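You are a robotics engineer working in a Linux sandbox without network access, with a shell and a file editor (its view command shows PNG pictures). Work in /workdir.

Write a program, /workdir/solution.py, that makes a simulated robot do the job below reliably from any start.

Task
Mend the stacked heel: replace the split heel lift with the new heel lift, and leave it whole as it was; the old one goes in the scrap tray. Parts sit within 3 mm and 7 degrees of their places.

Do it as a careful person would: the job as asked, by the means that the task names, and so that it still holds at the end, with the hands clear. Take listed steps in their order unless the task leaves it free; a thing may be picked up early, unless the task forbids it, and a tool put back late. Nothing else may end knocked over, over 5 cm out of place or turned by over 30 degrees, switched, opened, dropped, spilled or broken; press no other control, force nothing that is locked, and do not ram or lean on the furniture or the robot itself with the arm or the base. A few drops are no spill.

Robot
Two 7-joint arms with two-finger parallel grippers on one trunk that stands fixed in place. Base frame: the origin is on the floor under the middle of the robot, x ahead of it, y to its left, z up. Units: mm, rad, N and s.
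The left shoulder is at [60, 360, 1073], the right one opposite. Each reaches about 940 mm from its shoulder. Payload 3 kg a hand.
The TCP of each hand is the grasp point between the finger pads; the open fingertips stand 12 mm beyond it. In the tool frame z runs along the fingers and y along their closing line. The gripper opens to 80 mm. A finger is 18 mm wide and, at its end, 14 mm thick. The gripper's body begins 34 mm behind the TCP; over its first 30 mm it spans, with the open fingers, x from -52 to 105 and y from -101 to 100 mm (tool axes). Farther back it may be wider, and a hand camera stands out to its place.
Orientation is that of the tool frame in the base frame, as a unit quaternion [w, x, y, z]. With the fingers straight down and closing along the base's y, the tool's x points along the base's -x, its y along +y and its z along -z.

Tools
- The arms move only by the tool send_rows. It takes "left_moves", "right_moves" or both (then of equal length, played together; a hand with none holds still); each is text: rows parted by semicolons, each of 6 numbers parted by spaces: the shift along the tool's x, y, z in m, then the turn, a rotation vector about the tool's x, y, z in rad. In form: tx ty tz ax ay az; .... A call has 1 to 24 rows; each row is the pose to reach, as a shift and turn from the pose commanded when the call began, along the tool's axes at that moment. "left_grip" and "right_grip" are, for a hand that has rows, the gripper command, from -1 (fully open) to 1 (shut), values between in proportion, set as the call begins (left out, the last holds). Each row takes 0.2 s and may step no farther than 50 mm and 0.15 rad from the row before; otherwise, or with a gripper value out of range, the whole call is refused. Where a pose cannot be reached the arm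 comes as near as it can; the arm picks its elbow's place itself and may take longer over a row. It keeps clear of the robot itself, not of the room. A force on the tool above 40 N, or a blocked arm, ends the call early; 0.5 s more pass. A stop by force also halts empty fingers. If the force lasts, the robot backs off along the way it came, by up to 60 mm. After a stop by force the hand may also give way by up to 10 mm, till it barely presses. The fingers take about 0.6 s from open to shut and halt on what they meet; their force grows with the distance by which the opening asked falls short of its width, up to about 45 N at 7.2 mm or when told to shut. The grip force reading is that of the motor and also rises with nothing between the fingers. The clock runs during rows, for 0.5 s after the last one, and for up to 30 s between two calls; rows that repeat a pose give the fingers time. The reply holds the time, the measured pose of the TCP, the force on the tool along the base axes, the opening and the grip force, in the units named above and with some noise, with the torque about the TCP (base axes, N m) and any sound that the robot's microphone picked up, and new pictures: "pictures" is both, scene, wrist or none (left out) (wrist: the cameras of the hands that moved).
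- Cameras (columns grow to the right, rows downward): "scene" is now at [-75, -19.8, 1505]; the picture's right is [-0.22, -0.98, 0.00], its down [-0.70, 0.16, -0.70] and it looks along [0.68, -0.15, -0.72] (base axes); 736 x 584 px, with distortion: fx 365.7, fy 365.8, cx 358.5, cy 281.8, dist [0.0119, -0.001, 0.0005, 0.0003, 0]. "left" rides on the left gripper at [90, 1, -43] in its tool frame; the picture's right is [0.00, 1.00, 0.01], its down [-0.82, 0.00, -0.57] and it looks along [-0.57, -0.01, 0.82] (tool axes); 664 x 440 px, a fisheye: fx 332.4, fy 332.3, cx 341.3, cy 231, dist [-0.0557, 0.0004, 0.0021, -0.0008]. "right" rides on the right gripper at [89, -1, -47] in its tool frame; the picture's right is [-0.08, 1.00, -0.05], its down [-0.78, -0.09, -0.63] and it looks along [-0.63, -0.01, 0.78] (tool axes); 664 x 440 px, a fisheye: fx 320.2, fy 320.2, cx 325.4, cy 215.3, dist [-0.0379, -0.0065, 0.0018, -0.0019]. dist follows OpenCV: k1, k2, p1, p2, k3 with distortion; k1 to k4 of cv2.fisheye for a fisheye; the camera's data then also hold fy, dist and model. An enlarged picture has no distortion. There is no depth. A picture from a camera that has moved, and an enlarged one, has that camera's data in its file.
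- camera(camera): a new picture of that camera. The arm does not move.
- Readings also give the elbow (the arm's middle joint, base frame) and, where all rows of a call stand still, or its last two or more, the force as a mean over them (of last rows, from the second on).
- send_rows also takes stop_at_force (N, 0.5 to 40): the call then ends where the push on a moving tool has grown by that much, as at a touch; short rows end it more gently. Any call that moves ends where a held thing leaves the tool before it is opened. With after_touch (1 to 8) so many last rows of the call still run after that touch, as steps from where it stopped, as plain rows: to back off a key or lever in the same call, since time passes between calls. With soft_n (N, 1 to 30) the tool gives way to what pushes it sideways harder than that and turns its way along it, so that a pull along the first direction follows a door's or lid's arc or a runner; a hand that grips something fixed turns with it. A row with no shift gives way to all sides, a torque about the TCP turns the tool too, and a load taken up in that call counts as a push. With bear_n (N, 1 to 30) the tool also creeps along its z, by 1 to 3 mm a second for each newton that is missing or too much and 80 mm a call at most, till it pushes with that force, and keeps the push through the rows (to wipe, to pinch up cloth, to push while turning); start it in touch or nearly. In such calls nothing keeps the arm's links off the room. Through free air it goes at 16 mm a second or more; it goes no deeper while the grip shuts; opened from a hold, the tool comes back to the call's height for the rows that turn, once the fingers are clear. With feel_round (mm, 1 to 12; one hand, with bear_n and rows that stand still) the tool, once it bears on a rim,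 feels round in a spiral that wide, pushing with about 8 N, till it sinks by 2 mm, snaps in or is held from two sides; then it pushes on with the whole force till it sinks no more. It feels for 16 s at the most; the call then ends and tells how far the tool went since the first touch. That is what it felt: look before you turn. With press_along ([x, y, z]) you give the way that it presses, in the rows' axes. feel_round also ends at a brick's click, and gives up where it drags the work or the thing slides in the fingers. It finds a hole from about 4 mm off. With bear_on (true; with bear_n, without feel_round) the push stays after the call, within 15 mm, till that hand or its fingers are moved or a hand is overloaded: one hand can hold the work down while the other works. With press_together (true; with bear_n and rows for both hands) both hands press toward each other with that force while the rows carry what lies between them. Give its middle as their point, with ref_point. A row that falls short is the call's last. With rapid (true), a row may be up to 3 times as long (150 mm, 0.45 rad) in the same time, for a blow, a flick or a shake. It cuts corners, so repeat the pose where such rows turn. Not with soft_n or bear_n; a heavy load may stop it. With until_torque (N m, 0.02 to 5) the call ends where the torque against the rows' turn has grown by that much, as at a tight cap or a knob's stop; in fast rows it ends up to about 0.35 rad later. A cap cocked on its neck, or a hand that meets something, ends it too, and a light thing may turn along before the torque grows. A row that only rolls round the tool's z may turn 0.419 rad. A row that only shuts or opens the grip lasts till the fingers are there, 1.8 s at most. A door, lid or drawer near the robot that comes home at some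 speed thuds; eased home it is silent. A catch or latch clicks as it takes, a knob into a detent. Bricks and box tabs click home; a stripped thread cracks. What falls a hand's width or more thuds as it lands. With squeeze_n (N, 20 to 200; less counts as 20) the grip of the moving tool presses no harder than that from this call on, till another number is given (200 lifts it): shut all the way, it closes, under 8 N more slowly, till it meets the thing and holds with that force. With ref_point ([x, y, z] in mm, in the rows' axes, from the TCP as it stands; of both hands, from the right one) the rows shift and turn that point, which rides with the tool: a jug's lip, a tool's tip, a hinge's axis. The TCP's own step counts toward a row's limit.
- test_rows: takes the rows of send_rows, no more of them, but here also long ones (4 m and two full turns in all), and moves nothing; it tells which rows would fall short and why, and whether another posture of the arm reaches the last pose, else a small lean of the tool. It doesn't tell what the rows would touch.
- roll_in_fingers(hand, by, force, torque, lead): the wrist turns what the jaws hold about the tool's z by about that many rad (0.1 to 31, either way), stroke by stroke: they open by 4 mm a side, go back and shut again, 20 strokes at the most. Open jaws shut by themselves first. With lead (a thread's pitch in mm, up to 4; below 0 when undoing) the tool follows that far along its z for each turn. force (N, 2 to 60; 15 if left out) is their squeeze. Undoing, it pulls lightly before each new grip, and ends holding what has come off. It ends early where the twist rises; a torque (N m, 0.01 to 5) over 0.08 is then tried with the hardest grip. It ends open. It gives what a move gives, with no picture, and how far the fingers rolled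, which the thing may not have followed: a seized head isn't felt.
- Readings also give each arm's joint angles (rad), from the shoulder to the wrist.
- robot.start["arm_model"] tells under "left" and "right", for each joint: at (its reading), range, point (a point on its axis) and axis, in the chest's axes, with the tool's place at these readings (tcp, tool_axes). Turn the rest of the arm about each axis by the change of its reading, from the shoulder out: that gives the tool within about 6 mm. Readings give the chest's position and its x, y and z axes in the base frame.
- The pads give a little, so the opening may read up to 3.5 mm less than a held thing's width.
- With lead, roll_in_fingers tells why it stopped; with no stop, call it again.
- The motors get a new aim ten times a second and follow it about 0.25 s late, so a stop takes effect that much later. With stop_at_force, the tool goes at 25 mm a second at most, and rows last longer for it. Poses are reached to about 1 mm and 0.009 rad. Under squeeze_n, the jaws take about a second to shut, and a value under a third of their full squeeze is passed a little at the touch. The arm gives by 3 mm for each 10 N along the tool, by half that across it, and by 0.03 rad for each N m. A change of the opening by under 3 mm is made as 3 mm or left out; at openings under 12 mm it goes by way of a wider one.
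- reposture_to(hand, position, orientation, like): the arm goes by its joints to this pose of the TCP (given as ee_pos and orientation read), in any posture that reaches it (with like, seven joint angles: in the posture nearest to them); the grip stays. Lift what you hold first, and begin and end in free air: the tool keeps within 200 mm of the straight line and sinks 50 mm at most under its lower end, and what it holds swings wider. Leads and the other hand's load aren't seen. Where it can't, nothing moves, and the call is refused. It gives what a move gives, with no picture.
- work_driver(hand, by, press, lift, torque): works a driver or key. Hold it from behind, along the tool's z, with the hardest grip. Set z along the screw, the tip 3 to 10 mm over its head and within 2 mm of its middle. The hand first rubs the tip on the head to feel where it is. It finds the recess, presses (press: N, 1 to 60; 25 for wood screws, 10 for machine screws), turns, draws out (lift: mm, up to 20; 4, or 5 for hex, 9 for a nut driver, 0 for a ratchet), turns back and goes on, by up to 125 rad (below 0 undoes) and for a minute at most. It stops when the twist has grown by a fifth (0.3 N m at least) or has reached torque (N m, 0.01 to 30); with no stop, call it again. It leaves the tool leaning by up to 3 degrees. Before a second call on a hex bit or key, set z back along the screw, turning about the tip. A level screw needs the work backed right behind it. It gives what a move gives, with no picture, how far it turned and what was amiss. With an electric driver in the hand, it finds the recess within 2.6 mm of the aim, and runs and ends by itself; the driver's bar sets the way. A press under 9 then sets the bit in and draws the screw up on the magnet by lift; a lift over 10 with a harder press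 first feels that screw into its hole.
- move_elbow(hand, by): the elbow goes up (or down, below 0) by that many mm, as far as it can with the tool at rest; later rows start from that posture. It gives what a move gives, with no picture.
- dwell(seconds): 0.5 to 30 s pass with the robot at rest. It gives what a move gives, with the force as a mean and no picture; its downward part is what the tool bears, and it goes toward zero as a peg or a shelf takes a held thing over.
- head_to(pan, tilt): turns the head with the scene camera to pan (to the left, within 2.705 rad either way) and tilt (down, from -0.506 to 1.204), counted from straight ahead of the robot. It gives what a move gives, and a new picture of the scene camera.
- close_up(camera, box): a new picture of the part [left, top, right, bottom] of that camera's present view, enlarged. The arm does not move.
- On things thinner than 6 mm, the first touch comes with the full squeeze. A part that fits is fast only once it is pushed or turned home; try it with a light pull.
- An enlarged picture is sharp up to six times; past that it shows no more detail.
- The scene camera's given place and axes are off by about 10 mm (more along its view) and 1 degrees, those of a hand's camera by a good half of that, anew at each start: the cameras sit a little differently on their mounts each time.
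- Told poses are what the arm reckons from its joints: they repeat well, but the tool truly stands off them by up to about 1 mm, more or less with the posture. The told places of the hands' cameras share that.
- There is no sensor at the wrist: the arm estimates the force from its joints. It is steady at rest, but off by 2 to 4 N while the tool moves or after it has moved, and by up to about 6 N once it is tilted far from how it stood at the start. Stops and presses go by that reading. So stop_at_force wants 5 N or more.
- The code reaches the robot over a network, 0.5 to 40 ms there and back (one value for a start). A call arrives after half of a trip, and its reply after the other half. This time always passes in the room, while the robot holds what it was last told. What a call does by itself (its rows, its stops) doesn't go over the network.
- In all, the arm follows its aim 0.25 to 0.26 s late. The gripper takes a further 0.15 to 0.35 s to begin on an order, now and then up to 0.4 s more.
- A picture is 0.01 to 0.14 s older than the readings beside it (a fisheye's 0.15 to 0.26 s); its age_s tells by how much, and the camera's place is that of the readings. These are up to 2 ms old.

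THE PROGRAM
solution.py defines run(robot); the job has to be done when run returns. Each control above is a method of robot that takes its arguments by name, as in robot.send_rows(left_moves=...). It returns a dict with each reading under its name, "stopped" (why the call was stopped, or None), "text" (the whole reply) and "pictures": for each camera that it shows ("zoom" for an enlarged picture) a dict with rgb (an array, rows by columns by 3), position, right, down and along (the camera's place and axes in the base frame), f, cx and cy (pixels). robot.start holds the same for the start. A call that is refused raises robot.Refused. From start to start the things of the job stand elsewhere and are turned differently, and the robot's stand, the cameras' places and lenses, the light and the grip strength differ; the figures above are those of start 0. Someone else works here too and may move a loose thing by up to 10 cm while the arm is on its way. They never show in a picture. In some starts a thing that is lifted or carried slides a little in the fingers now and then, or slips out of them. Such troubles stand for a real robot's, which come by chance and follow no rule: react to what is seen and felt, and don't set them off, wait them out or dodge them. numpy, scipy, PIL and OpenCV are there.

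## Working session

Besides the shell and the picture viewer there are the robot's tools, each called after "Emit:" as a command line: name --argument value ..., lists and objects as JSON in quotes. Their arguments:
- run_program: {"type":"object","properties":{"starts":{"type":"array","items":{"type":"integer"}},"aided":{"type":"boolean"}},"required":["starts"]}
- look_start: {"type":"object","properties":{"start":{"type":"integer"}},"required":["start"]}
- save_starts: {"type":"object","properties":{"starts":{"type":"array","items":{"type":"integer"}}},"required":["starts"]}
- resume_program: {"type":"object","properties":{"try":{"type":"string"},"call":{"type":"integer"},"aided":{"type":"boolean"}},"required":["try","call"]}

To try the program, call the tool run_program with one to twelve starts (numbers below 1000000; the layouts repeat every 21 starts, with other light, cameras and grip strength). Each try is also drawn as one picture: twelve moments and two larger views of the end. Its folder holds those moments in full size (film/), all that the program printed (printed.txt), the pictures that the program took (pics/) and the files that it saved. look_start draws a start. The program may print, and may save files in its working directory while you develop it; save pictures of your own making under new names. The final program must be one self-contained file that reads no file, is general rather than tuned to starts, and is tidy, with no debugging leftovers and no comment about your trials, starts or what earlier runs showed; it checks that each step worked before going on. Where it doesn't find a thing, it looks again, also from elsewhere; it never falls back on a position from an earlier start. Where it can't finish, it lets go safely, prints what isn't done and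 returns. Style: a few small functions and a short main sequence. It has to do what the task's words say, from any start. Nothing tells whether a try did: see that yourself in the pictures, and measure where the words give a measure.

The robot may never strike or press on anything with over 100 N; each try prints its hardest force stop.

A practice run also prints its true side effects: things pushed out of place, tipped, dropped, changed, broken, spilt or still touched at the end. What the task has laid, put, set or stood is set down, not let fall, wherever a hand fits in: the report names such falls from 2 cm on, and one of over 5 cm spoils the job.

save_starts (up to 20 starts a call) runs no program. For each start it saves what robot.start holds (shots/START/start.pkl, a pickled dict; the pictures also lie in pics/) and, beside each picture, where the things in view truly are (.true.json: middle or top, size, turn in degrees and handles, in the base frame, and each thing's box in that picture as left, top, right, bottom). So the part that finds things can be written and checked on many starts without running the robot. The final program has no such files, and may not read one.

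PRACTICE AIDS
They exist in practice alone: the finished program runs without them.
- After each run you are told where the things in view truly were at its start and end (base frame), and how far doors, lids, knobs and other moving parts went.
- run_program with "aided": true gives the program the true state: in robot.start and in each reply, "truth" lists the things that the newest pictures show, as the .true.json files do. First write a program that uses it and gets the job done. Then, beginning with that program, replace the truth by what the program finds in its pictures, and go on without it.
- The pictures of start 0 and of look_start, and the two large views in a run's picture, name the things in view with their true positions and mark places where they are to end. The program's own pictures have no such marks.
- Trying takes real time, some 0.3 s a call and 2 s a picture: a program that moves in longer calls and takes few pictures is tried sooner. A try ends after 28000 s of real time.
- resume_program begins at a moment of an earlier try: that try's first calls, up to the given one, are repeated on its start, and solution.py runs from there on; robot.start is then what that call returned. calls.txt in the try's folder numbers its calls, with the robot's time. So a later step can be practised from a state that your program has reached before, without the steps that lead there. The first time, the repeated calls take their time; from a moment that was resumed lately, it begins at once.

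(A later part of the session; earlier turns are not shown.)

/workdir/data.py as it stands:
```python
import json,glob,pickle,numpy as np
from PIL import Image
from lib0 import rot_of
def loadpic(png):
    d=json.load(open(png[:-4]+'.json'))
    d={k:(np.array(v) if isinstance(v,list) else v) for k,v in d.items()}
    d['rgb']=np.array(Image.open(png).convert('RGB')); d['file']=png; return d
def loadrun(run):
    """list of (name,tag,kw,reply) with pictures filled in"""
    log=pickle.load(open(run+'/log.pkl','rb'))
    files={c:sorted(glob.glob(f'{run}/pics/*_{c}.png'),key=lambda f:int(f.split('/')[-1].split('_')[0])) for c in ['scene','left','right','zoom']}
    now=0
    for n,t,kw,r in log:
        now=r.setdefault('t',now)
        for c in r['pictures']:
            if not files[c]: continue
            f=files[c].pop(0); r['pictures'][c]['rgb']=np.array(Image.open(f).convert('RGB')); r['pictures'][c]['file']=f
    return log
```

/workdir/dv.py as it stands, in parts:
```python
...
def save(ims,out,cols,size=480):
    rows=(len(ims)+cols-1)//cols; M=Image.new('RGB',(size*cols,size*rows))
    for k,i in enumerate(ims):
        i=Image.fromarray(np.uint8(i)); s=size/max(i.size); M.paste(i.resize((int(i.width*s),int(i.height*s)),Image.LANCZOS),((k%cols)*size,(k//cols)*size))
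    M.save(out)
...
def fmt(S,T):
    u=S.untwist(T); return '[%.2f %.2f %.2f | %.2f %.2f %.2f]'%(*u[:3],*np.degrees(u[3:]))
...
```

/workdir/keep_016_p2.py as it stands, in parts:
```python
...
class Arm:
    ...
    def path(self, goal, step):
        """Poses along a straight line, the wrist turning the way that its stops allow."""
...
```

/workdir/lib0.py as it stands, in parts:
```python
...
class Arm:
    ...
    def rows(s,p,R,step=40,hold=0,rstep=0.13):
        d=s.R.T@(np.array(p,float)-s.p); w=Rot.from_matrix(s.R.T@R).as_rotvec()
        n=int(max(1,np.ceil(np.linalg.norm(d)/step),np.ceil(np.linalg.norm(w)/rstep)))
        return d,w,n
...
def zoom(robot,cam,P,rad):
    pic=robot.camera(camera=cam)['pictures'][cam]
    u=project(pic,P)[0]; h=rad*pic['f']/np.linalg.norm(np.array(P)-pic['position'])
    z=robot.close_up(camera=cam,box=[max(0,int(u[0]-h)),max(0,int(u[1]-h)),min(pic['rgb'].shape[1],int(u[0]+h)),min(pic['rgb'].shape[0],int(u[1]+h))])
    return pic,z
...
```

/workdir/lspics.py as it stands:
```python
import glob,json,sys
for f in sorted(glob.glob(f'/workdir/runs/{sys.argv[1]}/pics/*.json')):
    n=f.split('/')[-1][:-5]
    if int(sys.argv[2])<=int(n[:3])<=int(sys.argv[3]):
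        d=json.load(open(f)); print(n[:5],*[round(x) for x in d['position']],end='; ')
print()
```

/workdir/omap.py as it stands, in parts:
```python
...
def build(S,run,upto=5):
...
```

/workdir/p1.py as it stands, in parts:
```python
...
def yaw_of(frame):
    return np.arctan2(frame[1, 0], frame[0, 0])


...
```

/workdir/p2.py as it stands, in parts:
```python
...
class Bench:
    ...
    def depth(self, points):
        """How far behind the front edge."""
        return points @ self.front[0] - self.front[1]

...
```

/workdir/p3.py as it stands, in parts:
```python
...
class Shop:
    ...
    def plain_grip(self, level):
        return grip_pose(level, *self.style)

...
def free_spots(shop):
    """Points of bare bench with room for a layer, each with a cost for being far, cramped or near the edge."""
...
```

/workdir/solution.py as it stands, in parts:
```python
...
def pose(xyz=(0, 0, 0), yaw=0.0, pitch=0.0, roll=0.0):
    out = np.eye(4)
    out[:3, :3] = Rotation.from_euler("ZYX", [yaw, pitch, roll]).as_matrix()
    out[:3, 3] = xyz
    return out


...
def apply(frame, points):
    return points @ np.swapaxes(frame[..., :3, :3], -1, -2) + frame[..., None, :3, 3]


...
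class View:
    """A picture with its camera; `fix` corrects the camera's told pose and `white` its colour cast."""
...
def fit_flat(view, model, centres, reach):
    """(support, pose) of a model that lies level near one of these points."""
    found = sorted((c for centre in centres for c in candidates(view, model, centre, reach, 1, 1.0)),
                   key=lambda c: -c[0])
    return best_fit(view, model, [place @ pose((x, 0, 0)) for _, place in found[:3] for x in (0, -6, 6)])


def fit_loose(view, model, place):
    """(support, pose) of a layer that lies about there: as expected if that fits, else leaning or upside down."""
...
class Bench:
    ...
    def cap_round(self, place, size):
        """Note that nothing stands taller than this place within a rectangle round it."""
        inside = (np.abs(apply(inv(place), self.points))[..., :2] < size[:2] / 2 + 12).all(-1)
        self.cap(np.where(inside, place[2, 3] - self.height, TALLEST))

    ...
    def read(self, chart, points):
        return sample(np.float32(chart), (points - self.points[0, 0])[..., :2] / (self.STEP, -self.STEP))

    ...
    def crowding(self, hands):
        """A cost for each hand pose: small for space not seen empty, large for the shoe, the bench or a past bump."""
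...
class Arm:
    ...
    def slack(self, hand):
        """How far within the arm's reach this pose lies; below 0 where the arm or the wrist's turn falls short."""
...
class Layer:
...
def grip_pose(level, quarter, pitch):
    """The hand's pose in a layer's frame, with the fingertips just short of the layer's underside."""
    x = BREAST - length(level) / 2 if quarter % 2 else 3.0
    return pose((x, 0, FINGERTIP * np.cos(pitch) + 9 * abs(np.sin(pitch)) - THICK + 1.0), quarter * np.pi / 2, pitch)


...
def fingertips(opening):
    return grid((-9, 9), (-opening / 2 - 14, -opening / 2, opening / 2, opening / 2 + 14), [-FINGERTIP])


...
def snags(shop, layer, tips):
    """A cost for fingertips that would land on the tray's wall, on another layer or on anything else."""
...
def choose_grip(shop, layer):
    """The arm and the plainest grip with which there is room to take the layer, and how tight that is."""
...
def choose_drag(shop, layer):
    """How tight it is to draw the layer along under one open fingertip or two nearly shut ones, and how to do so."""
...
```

View /workdir/runs/054_start2052/film.png

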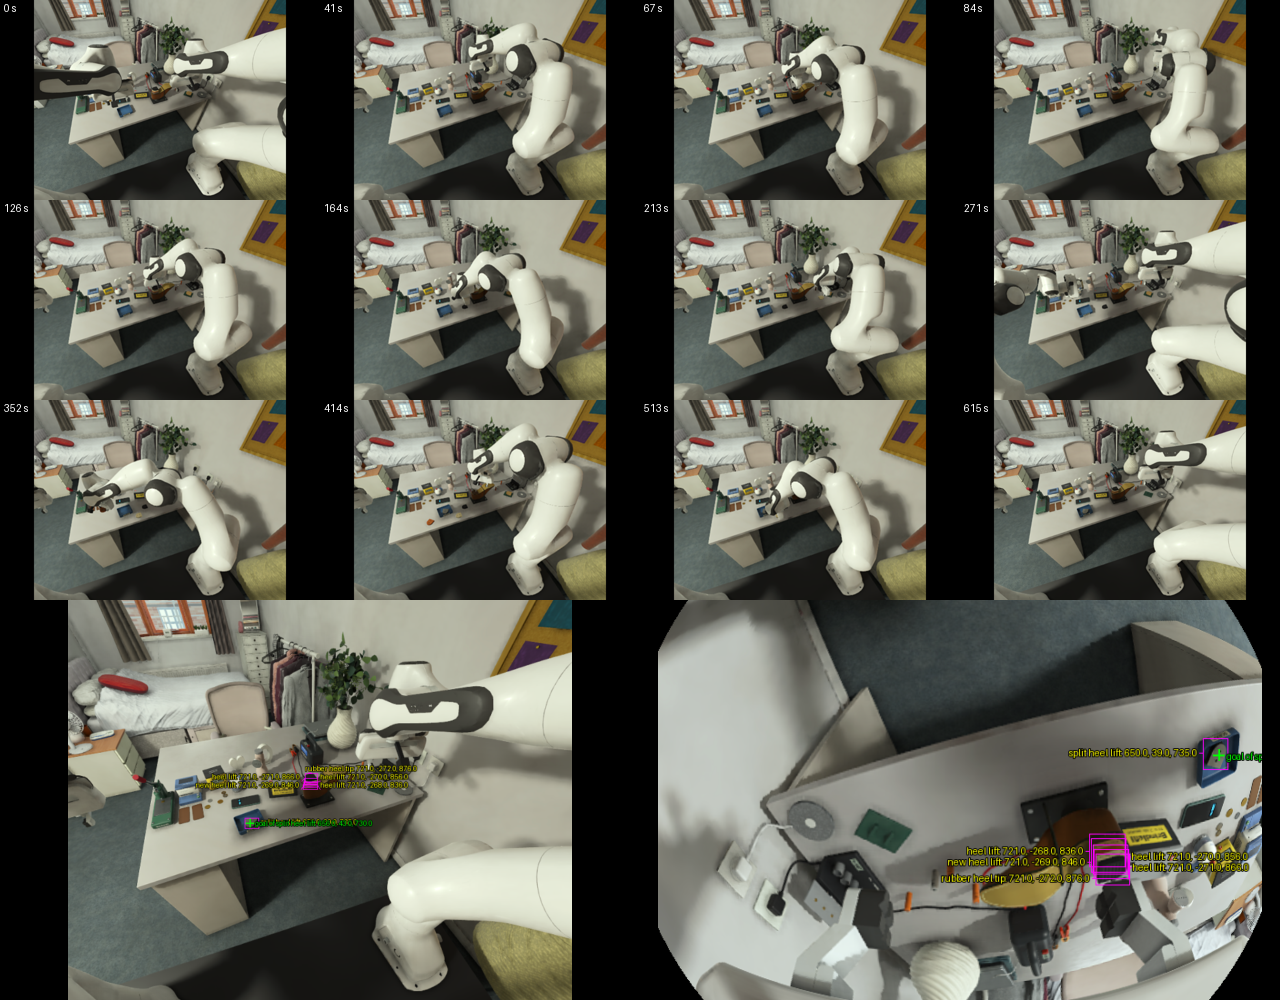

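Emit:
run_program --starts '[2055,2056,2057,2058,2059,2060,2061,2062,2063,2064,2065]'

```text
start 2055: the program ran to its end; ended at 616 s after 275 calls; force stops 0; side effects: none; picture: runs/055_start2055/film.png
truly, at the start (base frame, mm): heel lift middle [674.0, -335.0, 823.0], turned -95.0 degrees; new heel lift middle [707.0, -35.0, 732.0], turned -119.0 degrees; heel lift middle [674.0, -337.0, 843.0], turned -95.0 degrees; heel lift middle [674.0, -338.0, 853.0], turned -95.0 degrees; rubber heel tip middle [674.0, -339.0, 863.0], turned -95.0 degrees; split heel lift middle [674.0, -336.0, 833.0], turned -95.0 degrees; heel scrap top [608.0, -590.0, 717.0], turned -112.0 degrees; lift rest middle [707.0, -35.0, 720.0], turned -119.0 degrees; scrap tray middle [608.0, -590.0, 726.0], turned -112.0 degrees; mobile phone middle [803.0, -85.0, 717.0], turned -38.0 degrees
truly, at the end (base frame, mm): heel lift middle [674.0, -335.0, 823.0], turned -95.0 degrees; new heel lift middle [675.0, -336.0, 833.0], turned -95.0 degrees; heel lift middle [674.0, -337.0, 843.0], turned -95.0 degrees; heel lift middle [674.0, -338.0, 853.0], turned -96.0 degrees; rubber heel tip middle [674.0, -339.0, 863.0], turned -95.0 degrees; split heel lift middle [596.0, -602.0, 722.0], turned 23.0 degrees; heel scrap top [608.0, -590.0, 717.0], turned -112.0 degrees
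truly, parts that move: battery charger switch slides from 0 (shut) to 14 (open) mm: 0 at the start, 0 to 0 on the way, 0 at the end; bobble remover power slides from 0 (shut) to 14 (open) mm: -0 at the start, -0 to -0 on the way, -0 at the end; cell charger lid turns from 0 (shut) to 105 (open) degrees: 96.8 at the start, 96.8 to 96.8 on the way, 96.8 at the end
Trying again: the right hand did not arrive (stopped in row 4 (right hand): the held thing left the tool; the commanded pose is now the measured one)
The heel is mended.

start 2056: the program ran to its end; ended at 484 s after 216 calls; force stops 0; side effects: none; picture: runs/055_start2056/film.png
truly, at the start (base frame, mm): heel lift middle [751.0, -226.0, 821.0], turned -89.0 degrees; new heel lift middle [703.0, -574.0, 731.0], turned 24.0 degrees; heel lift middle [751.0, -228.0, 841.0], turned -89.0 degrees; heel lift middle [751.0, -229.0, 851.0], turned -89.0 degrees; rubber heel tip middle [751.0, -230.0, 862.0], turned -89.0 degrees; split heel lift middle [751.0, -227.0, 831.0], turned -89.0 degrees; heel scrap top [696.0, 22.0, 715.0], turned -84.0 degrees
truly, at the end (base frame, mm): heel lift middle [751.0, -226.0, 821.0], turned -88.0 degrees; new heel lift middle [751.0, -228.0, 831.0], turned -88.0 degrees; heel lift middle [751.0, -229.0, 841.0], turned -88.0 degrees; heel lift middle [751.0, -229.0, 851.0], turned -89.0 degrees; rubber heel tip middle [751.0, -230.0, 862.0], turned -89.0 degrees; split heel lift middle [703.0, 21.0, 720.0], turned -144.0 degrees; heel scrap top [696.0, 22.0, 715.0], turned -84.0 degrees
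truly, parts that move: battery charger switch slides from 0 (shut) to 14 (open) mm: 0 at the start, 0 to 0 on the way, 0 at the end; cell charger lid turns from 0 (shut) to 105 (open) degrees: 100.3 at the start, 100.3 to 100.3 on the way, 100.3 at the end; bobble remover power slides from 0 (shut) to 14 (open) mm: -0 at the start, -0 to -0 on the way, -0 at the end
The heel is mended.

start 2057: the program ran to its end; ended at 499 s after 229 calls; force stops 0; side effects: none; picture: runs/055_start2057/film.png
truly, at the start (base frame, mm): heel lift middle [778.0, -351.0, 836.0], turned -91.0 degrees; new heel lift middle [794.0, -26.0, 745.0], turned -78.0 degrees; heel lift middle [778.0, -352.0, 856.0], turned -91.0 degrees; heel lift middle [778.0, -353.0, 865.0], turned -91.0 degrees; rubber heel tip middle [778.0, -354.0, 876.0], turned -91.0 degrees; split heel lift middle [778.0, -352.0, 846.0], turned -91.0 degrees; heel scrap top [687.0, -601.0, 730.0], turned -81.0 degrees; lift rest middle [794.0, -26.0, 733.0], turned -78.0 degrees
truly, at the end (base frame, mm): heel lift middle [779.0, -350.0, 836.0], turned -91.0 degrees; new heel lift middle [779.0, -352.0, 846.0], turned -91.0 degrees; heel lift middle [779.0, -353.0, 856.0], turned -91.0 degrees; heel lift middle [779.0, -354.0, 865.0], turned -91.0 degrees; rubber heel tip middle [778.0, -354.0, 876.0], turned -91.0 degrees; split heel lift middle [675.0, -603.0, 735.0], turned 9.0 degrees; heel scrap top [687.0, -601.0, 730.0], turned -81.0 degrees
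truly, parts that move: bobble remover power slides from 0 (shut) to 14 (open) mm: -0 at the start, -0 to -0 on the way, -0 at the end; battery charger switch slides from 0 (shut) to 14 (open) mm: 0 at the start, 0 to 0 on the way, 0 at the end; cell charger lid turns from 0 (shut) to 105 (open) degrees: 105 at the start, 105 to 105 on the way, 105 at the end
The heel is mended.

start 2058: the program ran to its end; ended at 983 s after 433 calls; force stops 0; side effects: none; picture: runs/055_start2058/film.png
truly, at the start (base frame, mm): heel lift middle [723.0, -245.0, 829.0], turned -90.0 degrees; new heel lift middle [635.0, -494.0, 738.0], turned 154.0 degrees; heel lift middle [723.0, -247.0, 849.0], turned -90.0 degrees; heel lift middle [723.0, -248.0, 859.0], turned -90.0 degrees; rubber heel tip middle [723.0, -249.0, 869.0], turned -90.0 degrees; split heel lift middle [723.0, -246.0, 839.0], turned -90.0 degrees; heel scrap top [657.0, -7.0, 723.0], turned -113.0 degrees; scrap tray middle [657.0, -7.0, 732.0], turned -113.0 degrees
truly, at the end (base frame, mm): heel lift middle [723.0, -245.0, 829.0], turned -90.0 degrees; new heel lift middle [723.0, -246.0, 839.0], turned -90.0 degrees; heel lift middle [656.0, 33.0, 736.0], turned -56.0 degrees; heel lift middle [598.0, -224.0, 724.0], turned -45.0 degrees; rubber heel tip middle [650.0, -149.0, 724.0], turned -45.0 degrees; split heel lift middle [664.0, 0.0, 728.0], turned -56.0 degrees; heel scrap top [665.0, -2.0, 723.0], turned -116.0 degrees; lift rest middle [642.0, -494.0, 726.0], turned -124.0 degrees
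truly, parts that move: battery charger switch slides from 0 (shut) to 14 (open) mm: 0 at the start, 0 to 0 on the way, 0 at the end; bobble remover power slides from 0 (shut) to 14 (open) mm: -0 at the start, -0 to -0 on the way, -0 at the end; cell charger lid turns from 0 (shut) to 105 (open) degrees: 101.8 at the start, 101.8 to 101.8 on the way, 101.8 at the end
Trying again: the right hand did not arrive (stopped in row 11 (right hand): the held thing left the tool; the commanded pose is now the measured one)
Trying again: the right hand did not arrive (stopped in row 11 (right hand): the held thing left the tool; the commanded pose is now the measured one)
Trying again: a finger met something beside the lift 3
Trying again: a finger met something beside the lift 3
Trying again: a finger met something beside the lift 3
Trying again: a finger met something beside the lift 3
Trying again: the right hand did not arrive (stopped in row 6 (right hand): the force on the tool changed by as much as was asked; the commanded pose now lies on the row's line, as far along as the tool got)
Trying again: the right hand did not arrive (stopped in row 6 (right hand): the force on the tool changed by as much as was asked; the commanded pose now lies on the row's line, as far along as the tool got)
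Trying again: a finger met something beside the lift 3
Trying again: a finger met something beside the lift 3
Trying again: the right hand did not arrive (stopped in row 6 (right hand): the force on the tool changed by as much as was asked; the commanded pose now lies on the row's line, as far along as the tool got)
Trying again: a finger met something beside the lift 3
Trying again: a finger met something beside the lift 3
Trying again: a finger met something beside the lift 3
Trying again: a finger met something beside the lift 3
The heel is not mended: could not stack the lift 3

start 2059: the program ran to its end; ended at 471 s after 213 calls; force stops 0; side effects: none; picture: runs/055_start2059/film.png
truly, at the start (base frame, mm): heel lift middle [712.0, -259.0, 840.0], turned -88.0 degrees; new heel lift middle [693.0, -74.0, 749.0], turned 144.0 degrees; heel lift middle [712.0, -261.0, 860.0], turned -88.0 degrees; heel lift middle [712.0, -262.0, 870.0], turned -88.0 degrees; rubber heel tip middle [712.0, -263.0, 880.0], turned -88.0 degrees; split heel lift middle [712.0, -260.0, 850.0], turned -88.0 degrees; heel scrap top [691.0, -571.0, 734.0], turned -91.0 degrees; scrap tray middle [691.0, -571.0, 743.0], turned -91.0 degrees
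truly, at the end (base frame, mm): heel lift middle [712.0, -259.0, 840.0], turned -88.0 degrees; new heel lift middle [713.0, -260.0, 850.0], turned -87.0 degrees; heel lift middle [712.0, -262.0, 860.0], turned -88.0 degrees; heel lift middle [713.0, -262.0, 870.0], turned -88.0 degrees; rubber heel tip middle [712.0, -263.0, 880.0], turned -87.0 degrees; split heel lift middle [688.0, -574.0, 739.0], turned 30.0 degrees; heel scrap top [691.0, -571.0, 734.0], turned -91.0 degrees
truly, parts that move: battery charger switch slides from 0 (shut) to 14 (open) mm: 0 at the start, 0 to 0 on the way, 0 at the end; cell charger lid turns from 0 (shut) to 105 (open) degrees: 99 at the start, 99 to 99 on the way, 99 at the end
The heel is mended.

start 2060: the program ran to its end; ended at 492 s after 219 calls; force stops 0; side effects: none; picture: runs/055_start2060/film.png
truly, at the start (base frame, mm): heel lift middle [716.0, -337.0, 821.0], turned -93.0 degrees; new heel lift middle [640.0, -563.0, 730.0], turned 75.0 degrees; heel lift middle [716.0, -339.0, 841.0], turned -93.0 degrees; heel lift middle [716.0, -340.0, 851.0], turned -93.0 degrees; rubber heel tip middle [716.0, -341.0, 861.0], turned -93.0 degrees; split heel lift middle [716.0, -338.0, 831.0], turned -93.0 degrees; heel scrap top [666.0, -104.0, 715.0], turned 124.0 degrees; scrap tray middle [666.0, -104.0, 724.0], turned 124.0 degrees
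truly, at the end (base frame, mm): heel lift middle [716.0, -337.0, 821.0], turned -93.0 degrees; new heel lift middle [716.0, -338.0, 831.0], turned -93.0 degrees; heel lift middle [716.0, -339.0, 841.0], turned -93.0 degrees; heel lift middle [716.0, -340.0, 851.0], turned -93.0 degrees; rubber heel tip middle [716.0, -341.0, 861.0], turned -93.0 degrees; split heel lift middle [668.0, -102.0, 720.0], turned -147.0 degrees; heel scrap top [666.0, -104.0, 715.0], turned 124.0 degrees
truly, parts that move: battery charger switch slides from 0 (shut) to 14 (open) mm: 0 at the start, 0 to 0 on the way, 0 at the end; cell charger lid turns from 0 (shut) to 105 (open) degrees: 93.6 at the start, 93.6 to 93.6 on the way, 93.6 at the end; cordless clothes steamer power slides from 0 (shut) to 14 (open) mm: 0 at the start, 0 to 0 on the way, 0 at the end; bobble remover power slides from 0 (shut) to 14 (open) mm: -0 at the start, -0 to -0 on the way, -0 at the end; counting money box clear button slides from 0 (shut) to 3 (open) mm: -0 at the start, -0 to -0 on the way, -0 at the end
The heel is mended.

start 2061: the program ran to its end; ended at 502 s after 230 calls; force stops 0; side effects: none; picture: runs/055_start2061/film.png
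truly, at the start (base frame, mm): heel lift middle [737.0, -279.0, 825.0], turned -92.0 degrees; new heel lift middle [701.0, 50.0, 734.0], turned -172.0 degrees; heel lift middle [737.0, -281.0, 845.0], turned -92.0 degrees; heel lift middle [737.0, -282.0, 855.0], turned -92.0 degrees; rubber heel tip middle [737.0, -283.0, 865.0], turned -92.0 degrees; split heel lift middle [737.0, -280.0, 835.0], turned -92.0 degrees; heel scrap top [623.0, -607.0, 719.0], turned -76.0 degrees; scrap tray middle [623.0, -607.0, 728.0], turned -76.0 degrees; lift rest middle [709.0, 65.0, 722.0], turned -113.0 degrees
truly, at the end (base frame, mm): heel lift middle [737.0, -279.0, 825.0], turned -92.0 degrees; new heel lift middle [737.0, -280.0, 835.0], turned -92.0 degrees; heel lift middle [737.0, -281.0, 845.0], turned -92.0 degrees; heel lift middle [737.0, -282.0, 855.0], turned -92.0 degrees; rubber heel tip middle [737.0, -283.0, 865.0], turned -93.0 degrees; split heel lift middle [628.0, -601.0, 724.0], turned -136.0 degrees; heel scrap top [623.0, -607.0, 719.0], turned -76.0 degrees
truly, parts that move: battery charger switch slides from 0 (shut) to 14 (open) mm: 0 at the start, 0 to 0 on the way, 0 at the end; bobble remover power slides from 0 (shut) to 14 (open) mm: -0 at the start, -0 to -0 on the way, -0 at the end; cell charger lid turns from 0 (shut) to 105 (open) degrees: 97.5 at the start, 97.5 to 97.5 on the way, 97.5 at the end
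The heel is mended.

start 2062: the program ran to its end; ended at 522 s after 239 calls; force stops 0; side effects: none; picture: runs/055_start2062/film.png
truly, at the start (base frame, mm): heel lift middle [717.0, -310.0, 829.0], turned -88.0 degrees; new heel lift middle [706.0, -2.0, 738.0], turned -125.0 degrees; heel lift middle [717.0, -312.0, 849.0], turned -88.0 degrees; heel lift middle [717.0, -313.0, 859.0], turned -88.0 degrees; rubber heel tip middle [717.0, -314.0, 869.0], turned -88.0 degrees; split heel lift middle [717.0, -311.0, 839.0], turned -88.0 degrees; heel scrap top [661.0, -611.0, 723.0], turned -88.0 degrees; lift rest middle [706.0, -2.0, 726.0], turned -125.0 degrees; scrap tray middle [661.0, -611.0, 732.0], turned -88.0 degrees
truly, at the end (base frame, mm): heel lift middle [717.0, -310.0, 829.0], turned -88.0 degrees; new heel lift middle [717.0, -311.0, 839.0], turned -88.0 degrees; heel lift middle [717.0, -312.0, 849.0], turned -88.0 degrees; heel lift middle [717.0, -313.0, 859.0], turned -88.0 degrees; rubber heel tip middle [717.0, -314.0, 869.0], turned -88.0 degrees; split heel lift middle [655.0, -618.0, 728.0], turned 18.0 degrees; heel scrap top [661.0, -611.0, 723.0], turned -88.0 degrees
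truly, parts that move: battery charger switch slides from 0 (shut) to 14 (open) mm: 0 at the start, 0 to 0 on the way, 0 at the end; bobble remover power slides from 0 (shut) to 14 (open) mm: -0 at the start, -0 to -0 on the way, -0 at the end; cell charger lid turns from 0 (shut) to 105 (open) degrees: 97.2 at the start, 97.2 to 97.2 on the way, 97.2 at the end
Trying again: the lift 4 does not lie as expected
The heel is mended.

start 2063: the program ran to its end; ended at 502 s after 222 calls; force stops 0; side effects: none; picture: runs/055_start2063/film.png
truly, at the start (base frame, mm): heel lift middle [761.0, -314.0, 833.0], turned -90.0 degrees; new heel lift middle [697.0, 12.0, 743.0], turned 103.0 degrees; heel lift middle [761.0, -316.0, 853.0], turned -90.0 degrees; heel lift middle [761.0, -317.0, 863.0], turned -90.0 degrees; rubber heel tip middle [761.0, -318.0, 874.0], turned -90.0 degrees; split heel lift middle [761.0, -315.0, 843.0], turned -90.0 degrees; heel scrap top [713.0, -589.0, 727.0], turned -72.0 degrees
truly, at the end (base frame, mm): heel lift middle [761.0, -314.0, 833.0], turned -90.0 degrees; new heel lift middle [761.0, -315.0, 843.0], turned -90.0 degrees; heel lift middle [761.0, -316.0, 853.0], turned -90.0 degrees; heel lift middle [761.0, -317.0, 863.0], turned -91.0 degrees; rubber heel tip middle [761.0, -318.0, 874.0], turned -90.0 degrees; split heel lift middle [710.0, -601.0, 732.0], turned 63.0 degrees; heel scrap top [713.0, -589.0, 727.0], turned -72.0 degrees
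truly, parts that move: battery charger switch slides from 0 (shut) to 14 (open) mm: 0 at the start, 0 to 0 on the way, 0 at the end; bobble remover power slides from 0 (shut) to 14 (open) mm: -0 at the start, -0 to -0 on the way, -0 at the end; cell charger lid turns from 0 (shut) to 105 (open) degrees: 93.3 at the start, 93.3 to 93.3 on the way, 93.3 at the end
Trying again: the lift 3 does not lie as expected
The heel is mended.

start 2064: the program ran to its end; ended at 516 s after 233 calls; force stops 0; side effects: none; picture: runs/055_start2064/film.png
truly, at the start (base frame, mm): heel lift middle [781.0, -454.0, 840.0], turned -96.0 degrees; new heel lift middle [807.0, -50.0, 749.0], turned 146.0 degrees; heel lift middle [780.0, -456.0, 860.0], turned -96.0 degrees; heel lift middle [780.0, -457.0, 870.0], turned -96.0 degrees; rubber heel tip middle [780.0, -458.0, 880.0], turned -96.0 degrees; split heel lift middle [780.0, -455.0, 850.0], turned -96.0 degrees; heel scrap top [724.0, -764.0, 734.0], turned -84.0 degrees
truly, at the end (base frame, mm): heel lift middle [781.0, -454.0, 840.0], turned -96.0 degrees; new heel lift middle [781.0, -454.0, 850.0], turned -96.0 degrees; heel lift middle [780.0, -455.0, 860.0], turned -96.0 degrees; heel lift middle [781.0, -457.0, 870.0], turned -96.0 degrees; rubber heel tip middle [780.0, -458.0, 880.0], turned -96.0 degrees; split heel lift middle [723.0, -764.0, 739.0], turned 21.0 degrees; heel scrap top [724.0, -764.0, 734.0], turned -84.0 degrees
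truly, parts that move: battery charger switch slides from 0 (shut) to 14 (open) mm: 0 at the start, 0 to 0 on the way, 0 at the end; cell charger lid turns from 0 (shut) to 105 (open) degrees: 95.1 at the start, 95.1 to 95.1 on the way, 95.1 at the end; bobble remover power slides from 0 (shut) to 14 (open) mm: -0 at the start, -0 to -0 on the way, -0 at the end
The heel is mended.

start 2065: the program ran to its end; ended at 520 s after 233 calls; force stops 0; side effects: none; picture: runs/055_start2065/film.png
truly, at the start (base frame, mm): heel lift middle [662.0, -345.0, 833.0], turned -96.0 degrees; new heel lift middle [687.0, 23.0, 742.0], turned -143.0 degrees; heel lift middle [662.0, -347.0, 853.0], turned -96.0 degrees; heel lift middle [662.0, -348.0, 863.0], turned -96.0 degrees; rubber heel tip middle [662.0, -349.0, 873.0], turned -96.0 degrees; split heel lift middle [662.0, -346.0, 843.0], turned -96.0 degrees; heel scrap top [616.0, -579.0, 727.0], turned -74.0 degrees
truly, at the end (base frame, mm): heel lift middle [662.0, -345.0, 833.0], turned -96.0 degrees; new heel lift middle [662.0, -346.0, 843.0], turned -96.0 degrees; heel lift middle [662.0, -347.0, 853.0], turned -96.0 degrees; heel lift middle [662.0, -348.0, 863.0], turned -96.0 degrees; rubber heel tip middle [662.0, -349.0, 873.0], turned -96.0 degrees; split heel lift middle [612.0, -602.0, 732.0], turned -59.0 degrees; heel scrap top [613.0, -581.0, 727.0], turned -75.0 degrees; scrap tray middle [613.0, -581.0, 736.0], turned -75.0 degrees
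truly, parts that move: battery charger switch slides from 0 (shut) to 14 (open) mm: 0 at the start, 0 to 0 on the way, 0 at the end; bobble remover power slides from 0 (shut) to 14 (open) mm: -0 at the start, -0 to -0 on the way, -0 at the end; cell charger lid turns from 0 (shut) to 105 (open) degrees: 101.4 at the start, 101.4 to 101.4 on the way, 101.4 at the end; cordless clothes steamer power slides from 0 (shut) to 14 (open) mm: 0 at the start, 0 to 0 on the way, 0 at the end
The heel is mended.
```

```bash
cd /workdir && for k in 1 2 3; do cp p$k.py keep_e_p$k.py; done; python3 lspics.py 055_start2058 190 330; ls runs/055_start2058/pics/*right.png | xargs -n1 basename | tr '\n' ' '; grep camera runs/055_start2058/calls.txt | tr '\n' ';'
```

```text
193_z 656 -493 838; 195_z 655 -494 793; 201_z 655 -492 811; 207_z 654 -493 845; 212_z 653 -494 838; 214_z 653 -495 793; 221_z 654 -493 811; 226_z 655 -493 844; 232_z 655 -494 837; 234_z 654 -494 792; 240_z 655 -494 812; 245_z 655 -494 844; 251_z 654 -494 838; 253_z 653 -494 792; 259_z 655 -493 812; 265_z 655 -492 844; 270_z 656 -496 837; 272_z 655 -494 792; 279_z 655 -493 812; 284_z 655 -493 845; 289_z 656 -494 838; 292_z 656 -494 792; 298_z 654 -493 812; 303_z 653 -493 846; 309_z 653 -496 837; 311_z 652 -494 792; 317_z 655 -494 812; 322_z 656 -493 844; 328_z 655 -494 838; 330_z 655 -493 792; 
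000_right.png 004_right.png 024_right.png 034_right.png 039_right.png 041_right.png 043_right.png 046_right.png 048_right.png 051_right.png 122_right.png 168_right.png 382_right.png 3 17.6 s camera;19 50.2 s camera;27 63.6 s camera;30 69.7 s camera;32 72.0 s camera;34 74.6 s camera;36 77.4 s camera;38 79.8 s camera;40 99.2 s camera;99 216.6 s camera;139 305.9 s camera;338 685.4 s camera;
```

Emit:
save_starts --starts '[2058]'

```text
shots/2058: start.pkl, pics/000_scene.true.json, pics/000_right.true.json, pics/000_left.true.json
```

```bash
cd /workdir && python3 lspics.py 055_start2058 168 192;  python3 lspics.py 055_start2058 335 500; P=runs/055_start2058/pics; python3 - <<'E'
import glob
from dv import *
P='runs/055_start2058/pics/'
fs=sorted(glob.glob(P+'*zoom.png'))
sel=[P+'207_zoom.png',P+'382_right.png']+[f for f in fs if f>P+'382'][:4]+fs[-2:]
print([f[-12:] for f in sel]); save([loadpic(f)['rgb'] for f in sel],'v/a.png',4,360)
E
```

```text
168_r 533 -11 1068; 173_z 593 -577 854; 175_z 592 -576 808; 182_z 655 -493 812; 187_z 655 -492 844; 
336_z 640 -572 812; 341_z 641 -571 845; 347_z 733 -662 838; 349_z 734 -662 794; 356_z 723 -155 944; 366_z 725 -156 963; 371_z 533 207 837; 373_z 533 205 792; 382_r 518 7 1068; 383_z 518 7 1068; 387_z 589 114 825; 389_z 588 119 778; 396_z 694 -32 875; 398_z 694 -29 831; 404_z 598 108 856; 406_z 599 110 810; 412_z 559 -15 844; 414_z 556 -14 802; 420_z 709 96 855; 427_z 569 3 870; 432_z 703 -47 851; 434_z 707 -46 808; 440_z 685 -11 898; 442_z 680 -1 852; 447_z 727 97 827; 453_z 613 100 880; 456_z 618 97 836; 462_z 695 95 881; 464_z 689 96 836; 469_z 670 19 910; 472_z 665 27 862; 477_z 564 -18 814; 479_z 557 -18 769; 
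['207_zoom.png', '82_right.png', '383_zoom.png', '387_zoom.png', '389_zoom.png', '396_zoom.png', '477_zoom.png', '479_zoom.png']
```

View /workdir/v/a.png

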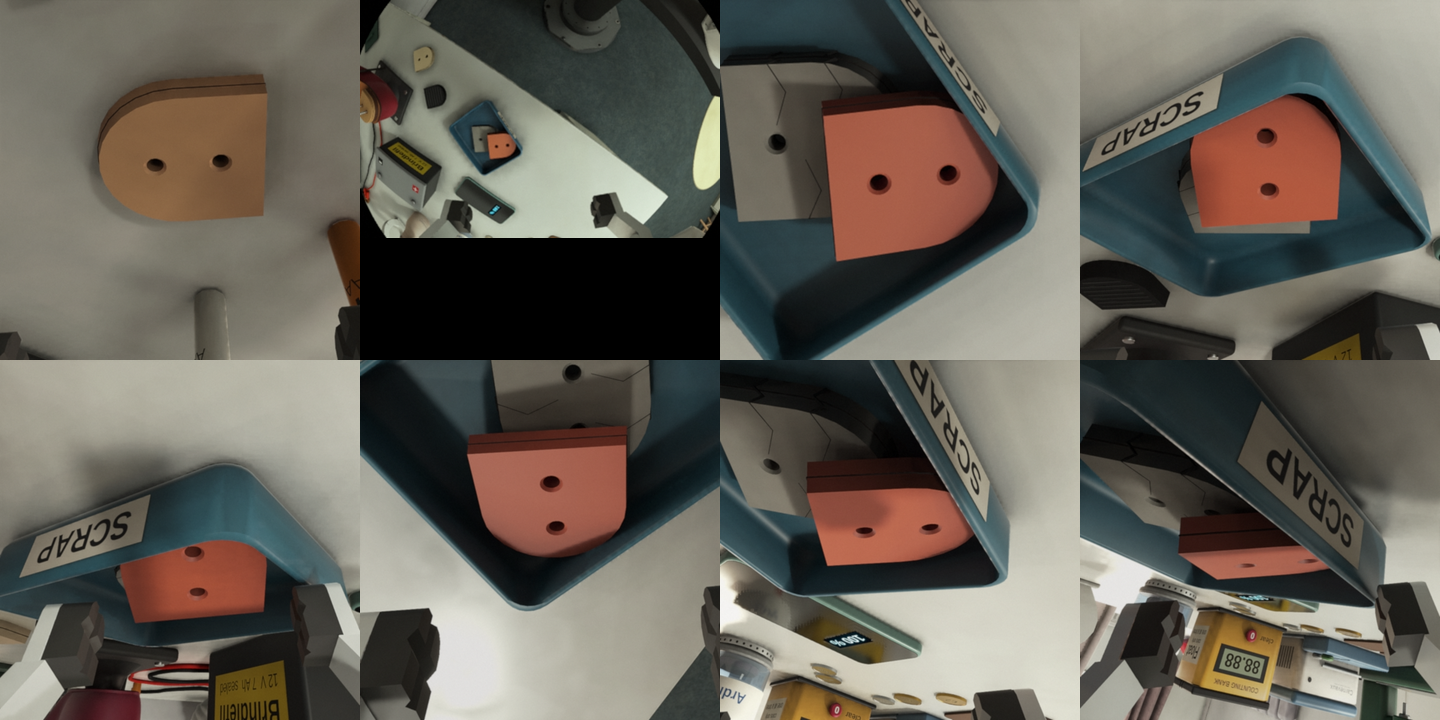

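```bash
cd /workdir; cmp solution.py keep_final_e.py && echo same; cat > v/t6.py <<'E'
import sys; sys.path.insert(0,'/workdir')
import solution as S, omap, numpy as np
from numpy.linalg import inv
from dv import *
R='055_start2058'; shop=omap.build(S,R,9); a,b=shop.main,shop.bench
p,y=shop.T['new heel lift']; b.cap_round(shop.tray,S.TRAY); b.cap_round(S.pose(p+(0,0,5),np.radians(y)),S.REST)
V=lambda n:S.View(loadpic(f'runs/{R}/pics/{n}_zoom.png'),a.fix,a.white)
new=S.Layer('new',1); v=V(207); h=v.told@inv(a.mount)
fit,new.place=S.fit_flat(v,new.model,[np.r_[h[:2,3],b.height+10]],40); print(fit,fmt(S,new.place),'hand',fmt(S,h))
P=lambda x,y,z,w:S.pose((x,y,z),np.radians(w))
o=S.Layer('o',2,P(597,143,729,-45))
shop.layers=[new,o,S.Layer('c',3,P(598,-224,729,-45)),S.Layer('t',4,P(650,-149,729,-45)),S.Layer('s',1,P(657,-7,733,-53))]
for q in range(4):
    hand=new.place@S.grip_pose(1,q,0); pts=S.apply(hand,S.HAND_BODY); z=pts[:,2]-b.height
    print(q,round(a.slack(hand)),b.crowding([hand]),(b.read(b.tops,pts)>z).sum(),(b.read(b.berths,pts)>z).sum(),S.snags(shop,new,S.apply(hand,S.fingertips(65))))
c,arm,g=S.choose_grip(shop,new); print(c,fmt(S,g))
fit,o.place=S.fit_loose(V(383),o.model,S.fit_flat(V(383),o.model,[np.array([650,28,741.])],30)[1]); print(fit,fmt(S,o.place),b.height)
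print('grip',S.choose_grip(shop,o)[0]); c,st,sh,op=S.choose_drag(shop,o); print('drag',c,fmt(S,st),fmt(S,sh),op)
E
python3 v/t6.py
```

```text
same
0.9090909090909091 [720.86 -559.81 730.26 | 0.00 0.00 45.59] hand [720.00 -560.80 799.82 | 0.04 -0.04 -44.55]
0 65 [48.] 0 6 0.0
1 67 [48.] 0 6 1.9296875
2 -1 [40.] 0 5 0.0
3 67 [16.] 0 2 1.9296875
32.3125 [-2.50 -0.00 3.00 | -0.00 -0.00 -90.00]
0.4997183098591549 [645.23 26.60 734.59 | 144.73 -74.23 13.98] 718.9997051613182
grip 316.0
drag 0.0 [645.05 29.91 756.02 | 0.00 0.00 0.00] [10.91 -33.59 0.00 | 0.00 0.00 0.00] 14
```

```bash
cd /workdir && python3 - <<'E'
t=open('v/t6.py').read().split('for q in range(4)')[0]+'''
from itertools import product
new.place=None; grip=S.grip_pose(1,3,0); plain=shop.plain_grip(0); rows=[]
im=cv2.applyColorMap(np.uint8(np.clip(b.tops,0,200)*1.27),cv2.COLORMAP_TURBO)[...,::-1].copy(); im[b.berths>49]=im[b.berths>49]//2+90
im[~b.bare&(b.tops==0)]=(0,90,0)
for (pt,c),yaw in product(S.free_spots(shop),np.arange(8)*np.pi/4):
    spot=S.pose(pt+10*S.UP,S.yaw_of(shop.heel)+yaw); take=spot@plain; lay=spot@grip
    cv2.circle(im,tuple(np.int32((pt-b.points[0,0])[:2]/(2.5,-2.5))),1,(255,255,255),-1)
    if a.slack(take)>15 and a.slack(lay)>3:
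        cl,ct=b.crowding([lay,take]); rows.append((c+cl+ct,*pt[:2],b.depth(pt),np.degrees(S.yaw_of(spot)),c,cl,ct))
print(np.array(sorted(rows))[:14].round().astype(int))
Image.fromarray(np.rot90(im[50:-50,190:340])).resize((1383,450),0).save('v/a.png')
'''
open('v/t7.py','w').write(t)
E
python3 v/t7.py
```

```text
0.9090909090909091 [720.86 -559.81 730.26 | 0.00 0.00 45.59] hand [720.00 -560.80 799.82 | 0.04 -0.04 -44.55]
[[  85  722 -559  184   45   21   16   48]
 [  88  722 -546  184   45   21   21   46]
 [  89  735 -571  196   90   22   44   24]
 [ 102  735 -571  196   45   22   40   40]
 [ 104  722 -546  184  135   21   42   40]
 [ 106  722 -559  184   90   21   37   48]
 [ 109  722 -559  184  135   21   48   40]
 [ 110  735 -571  196  135   22   48   40]
 [ 112  735 -546  196  135   20   59   32]
 [ 114  735 -559  196   45   20   32   62]
 [ 119  735 -559  196  135   20   59   40]
 [ 121  735 -534  196  135   21   60   41]
 [ 121  735 -571  196 -180   22   43   56]
 [ 123  597 -584   58 -180  123    0    0]]
```

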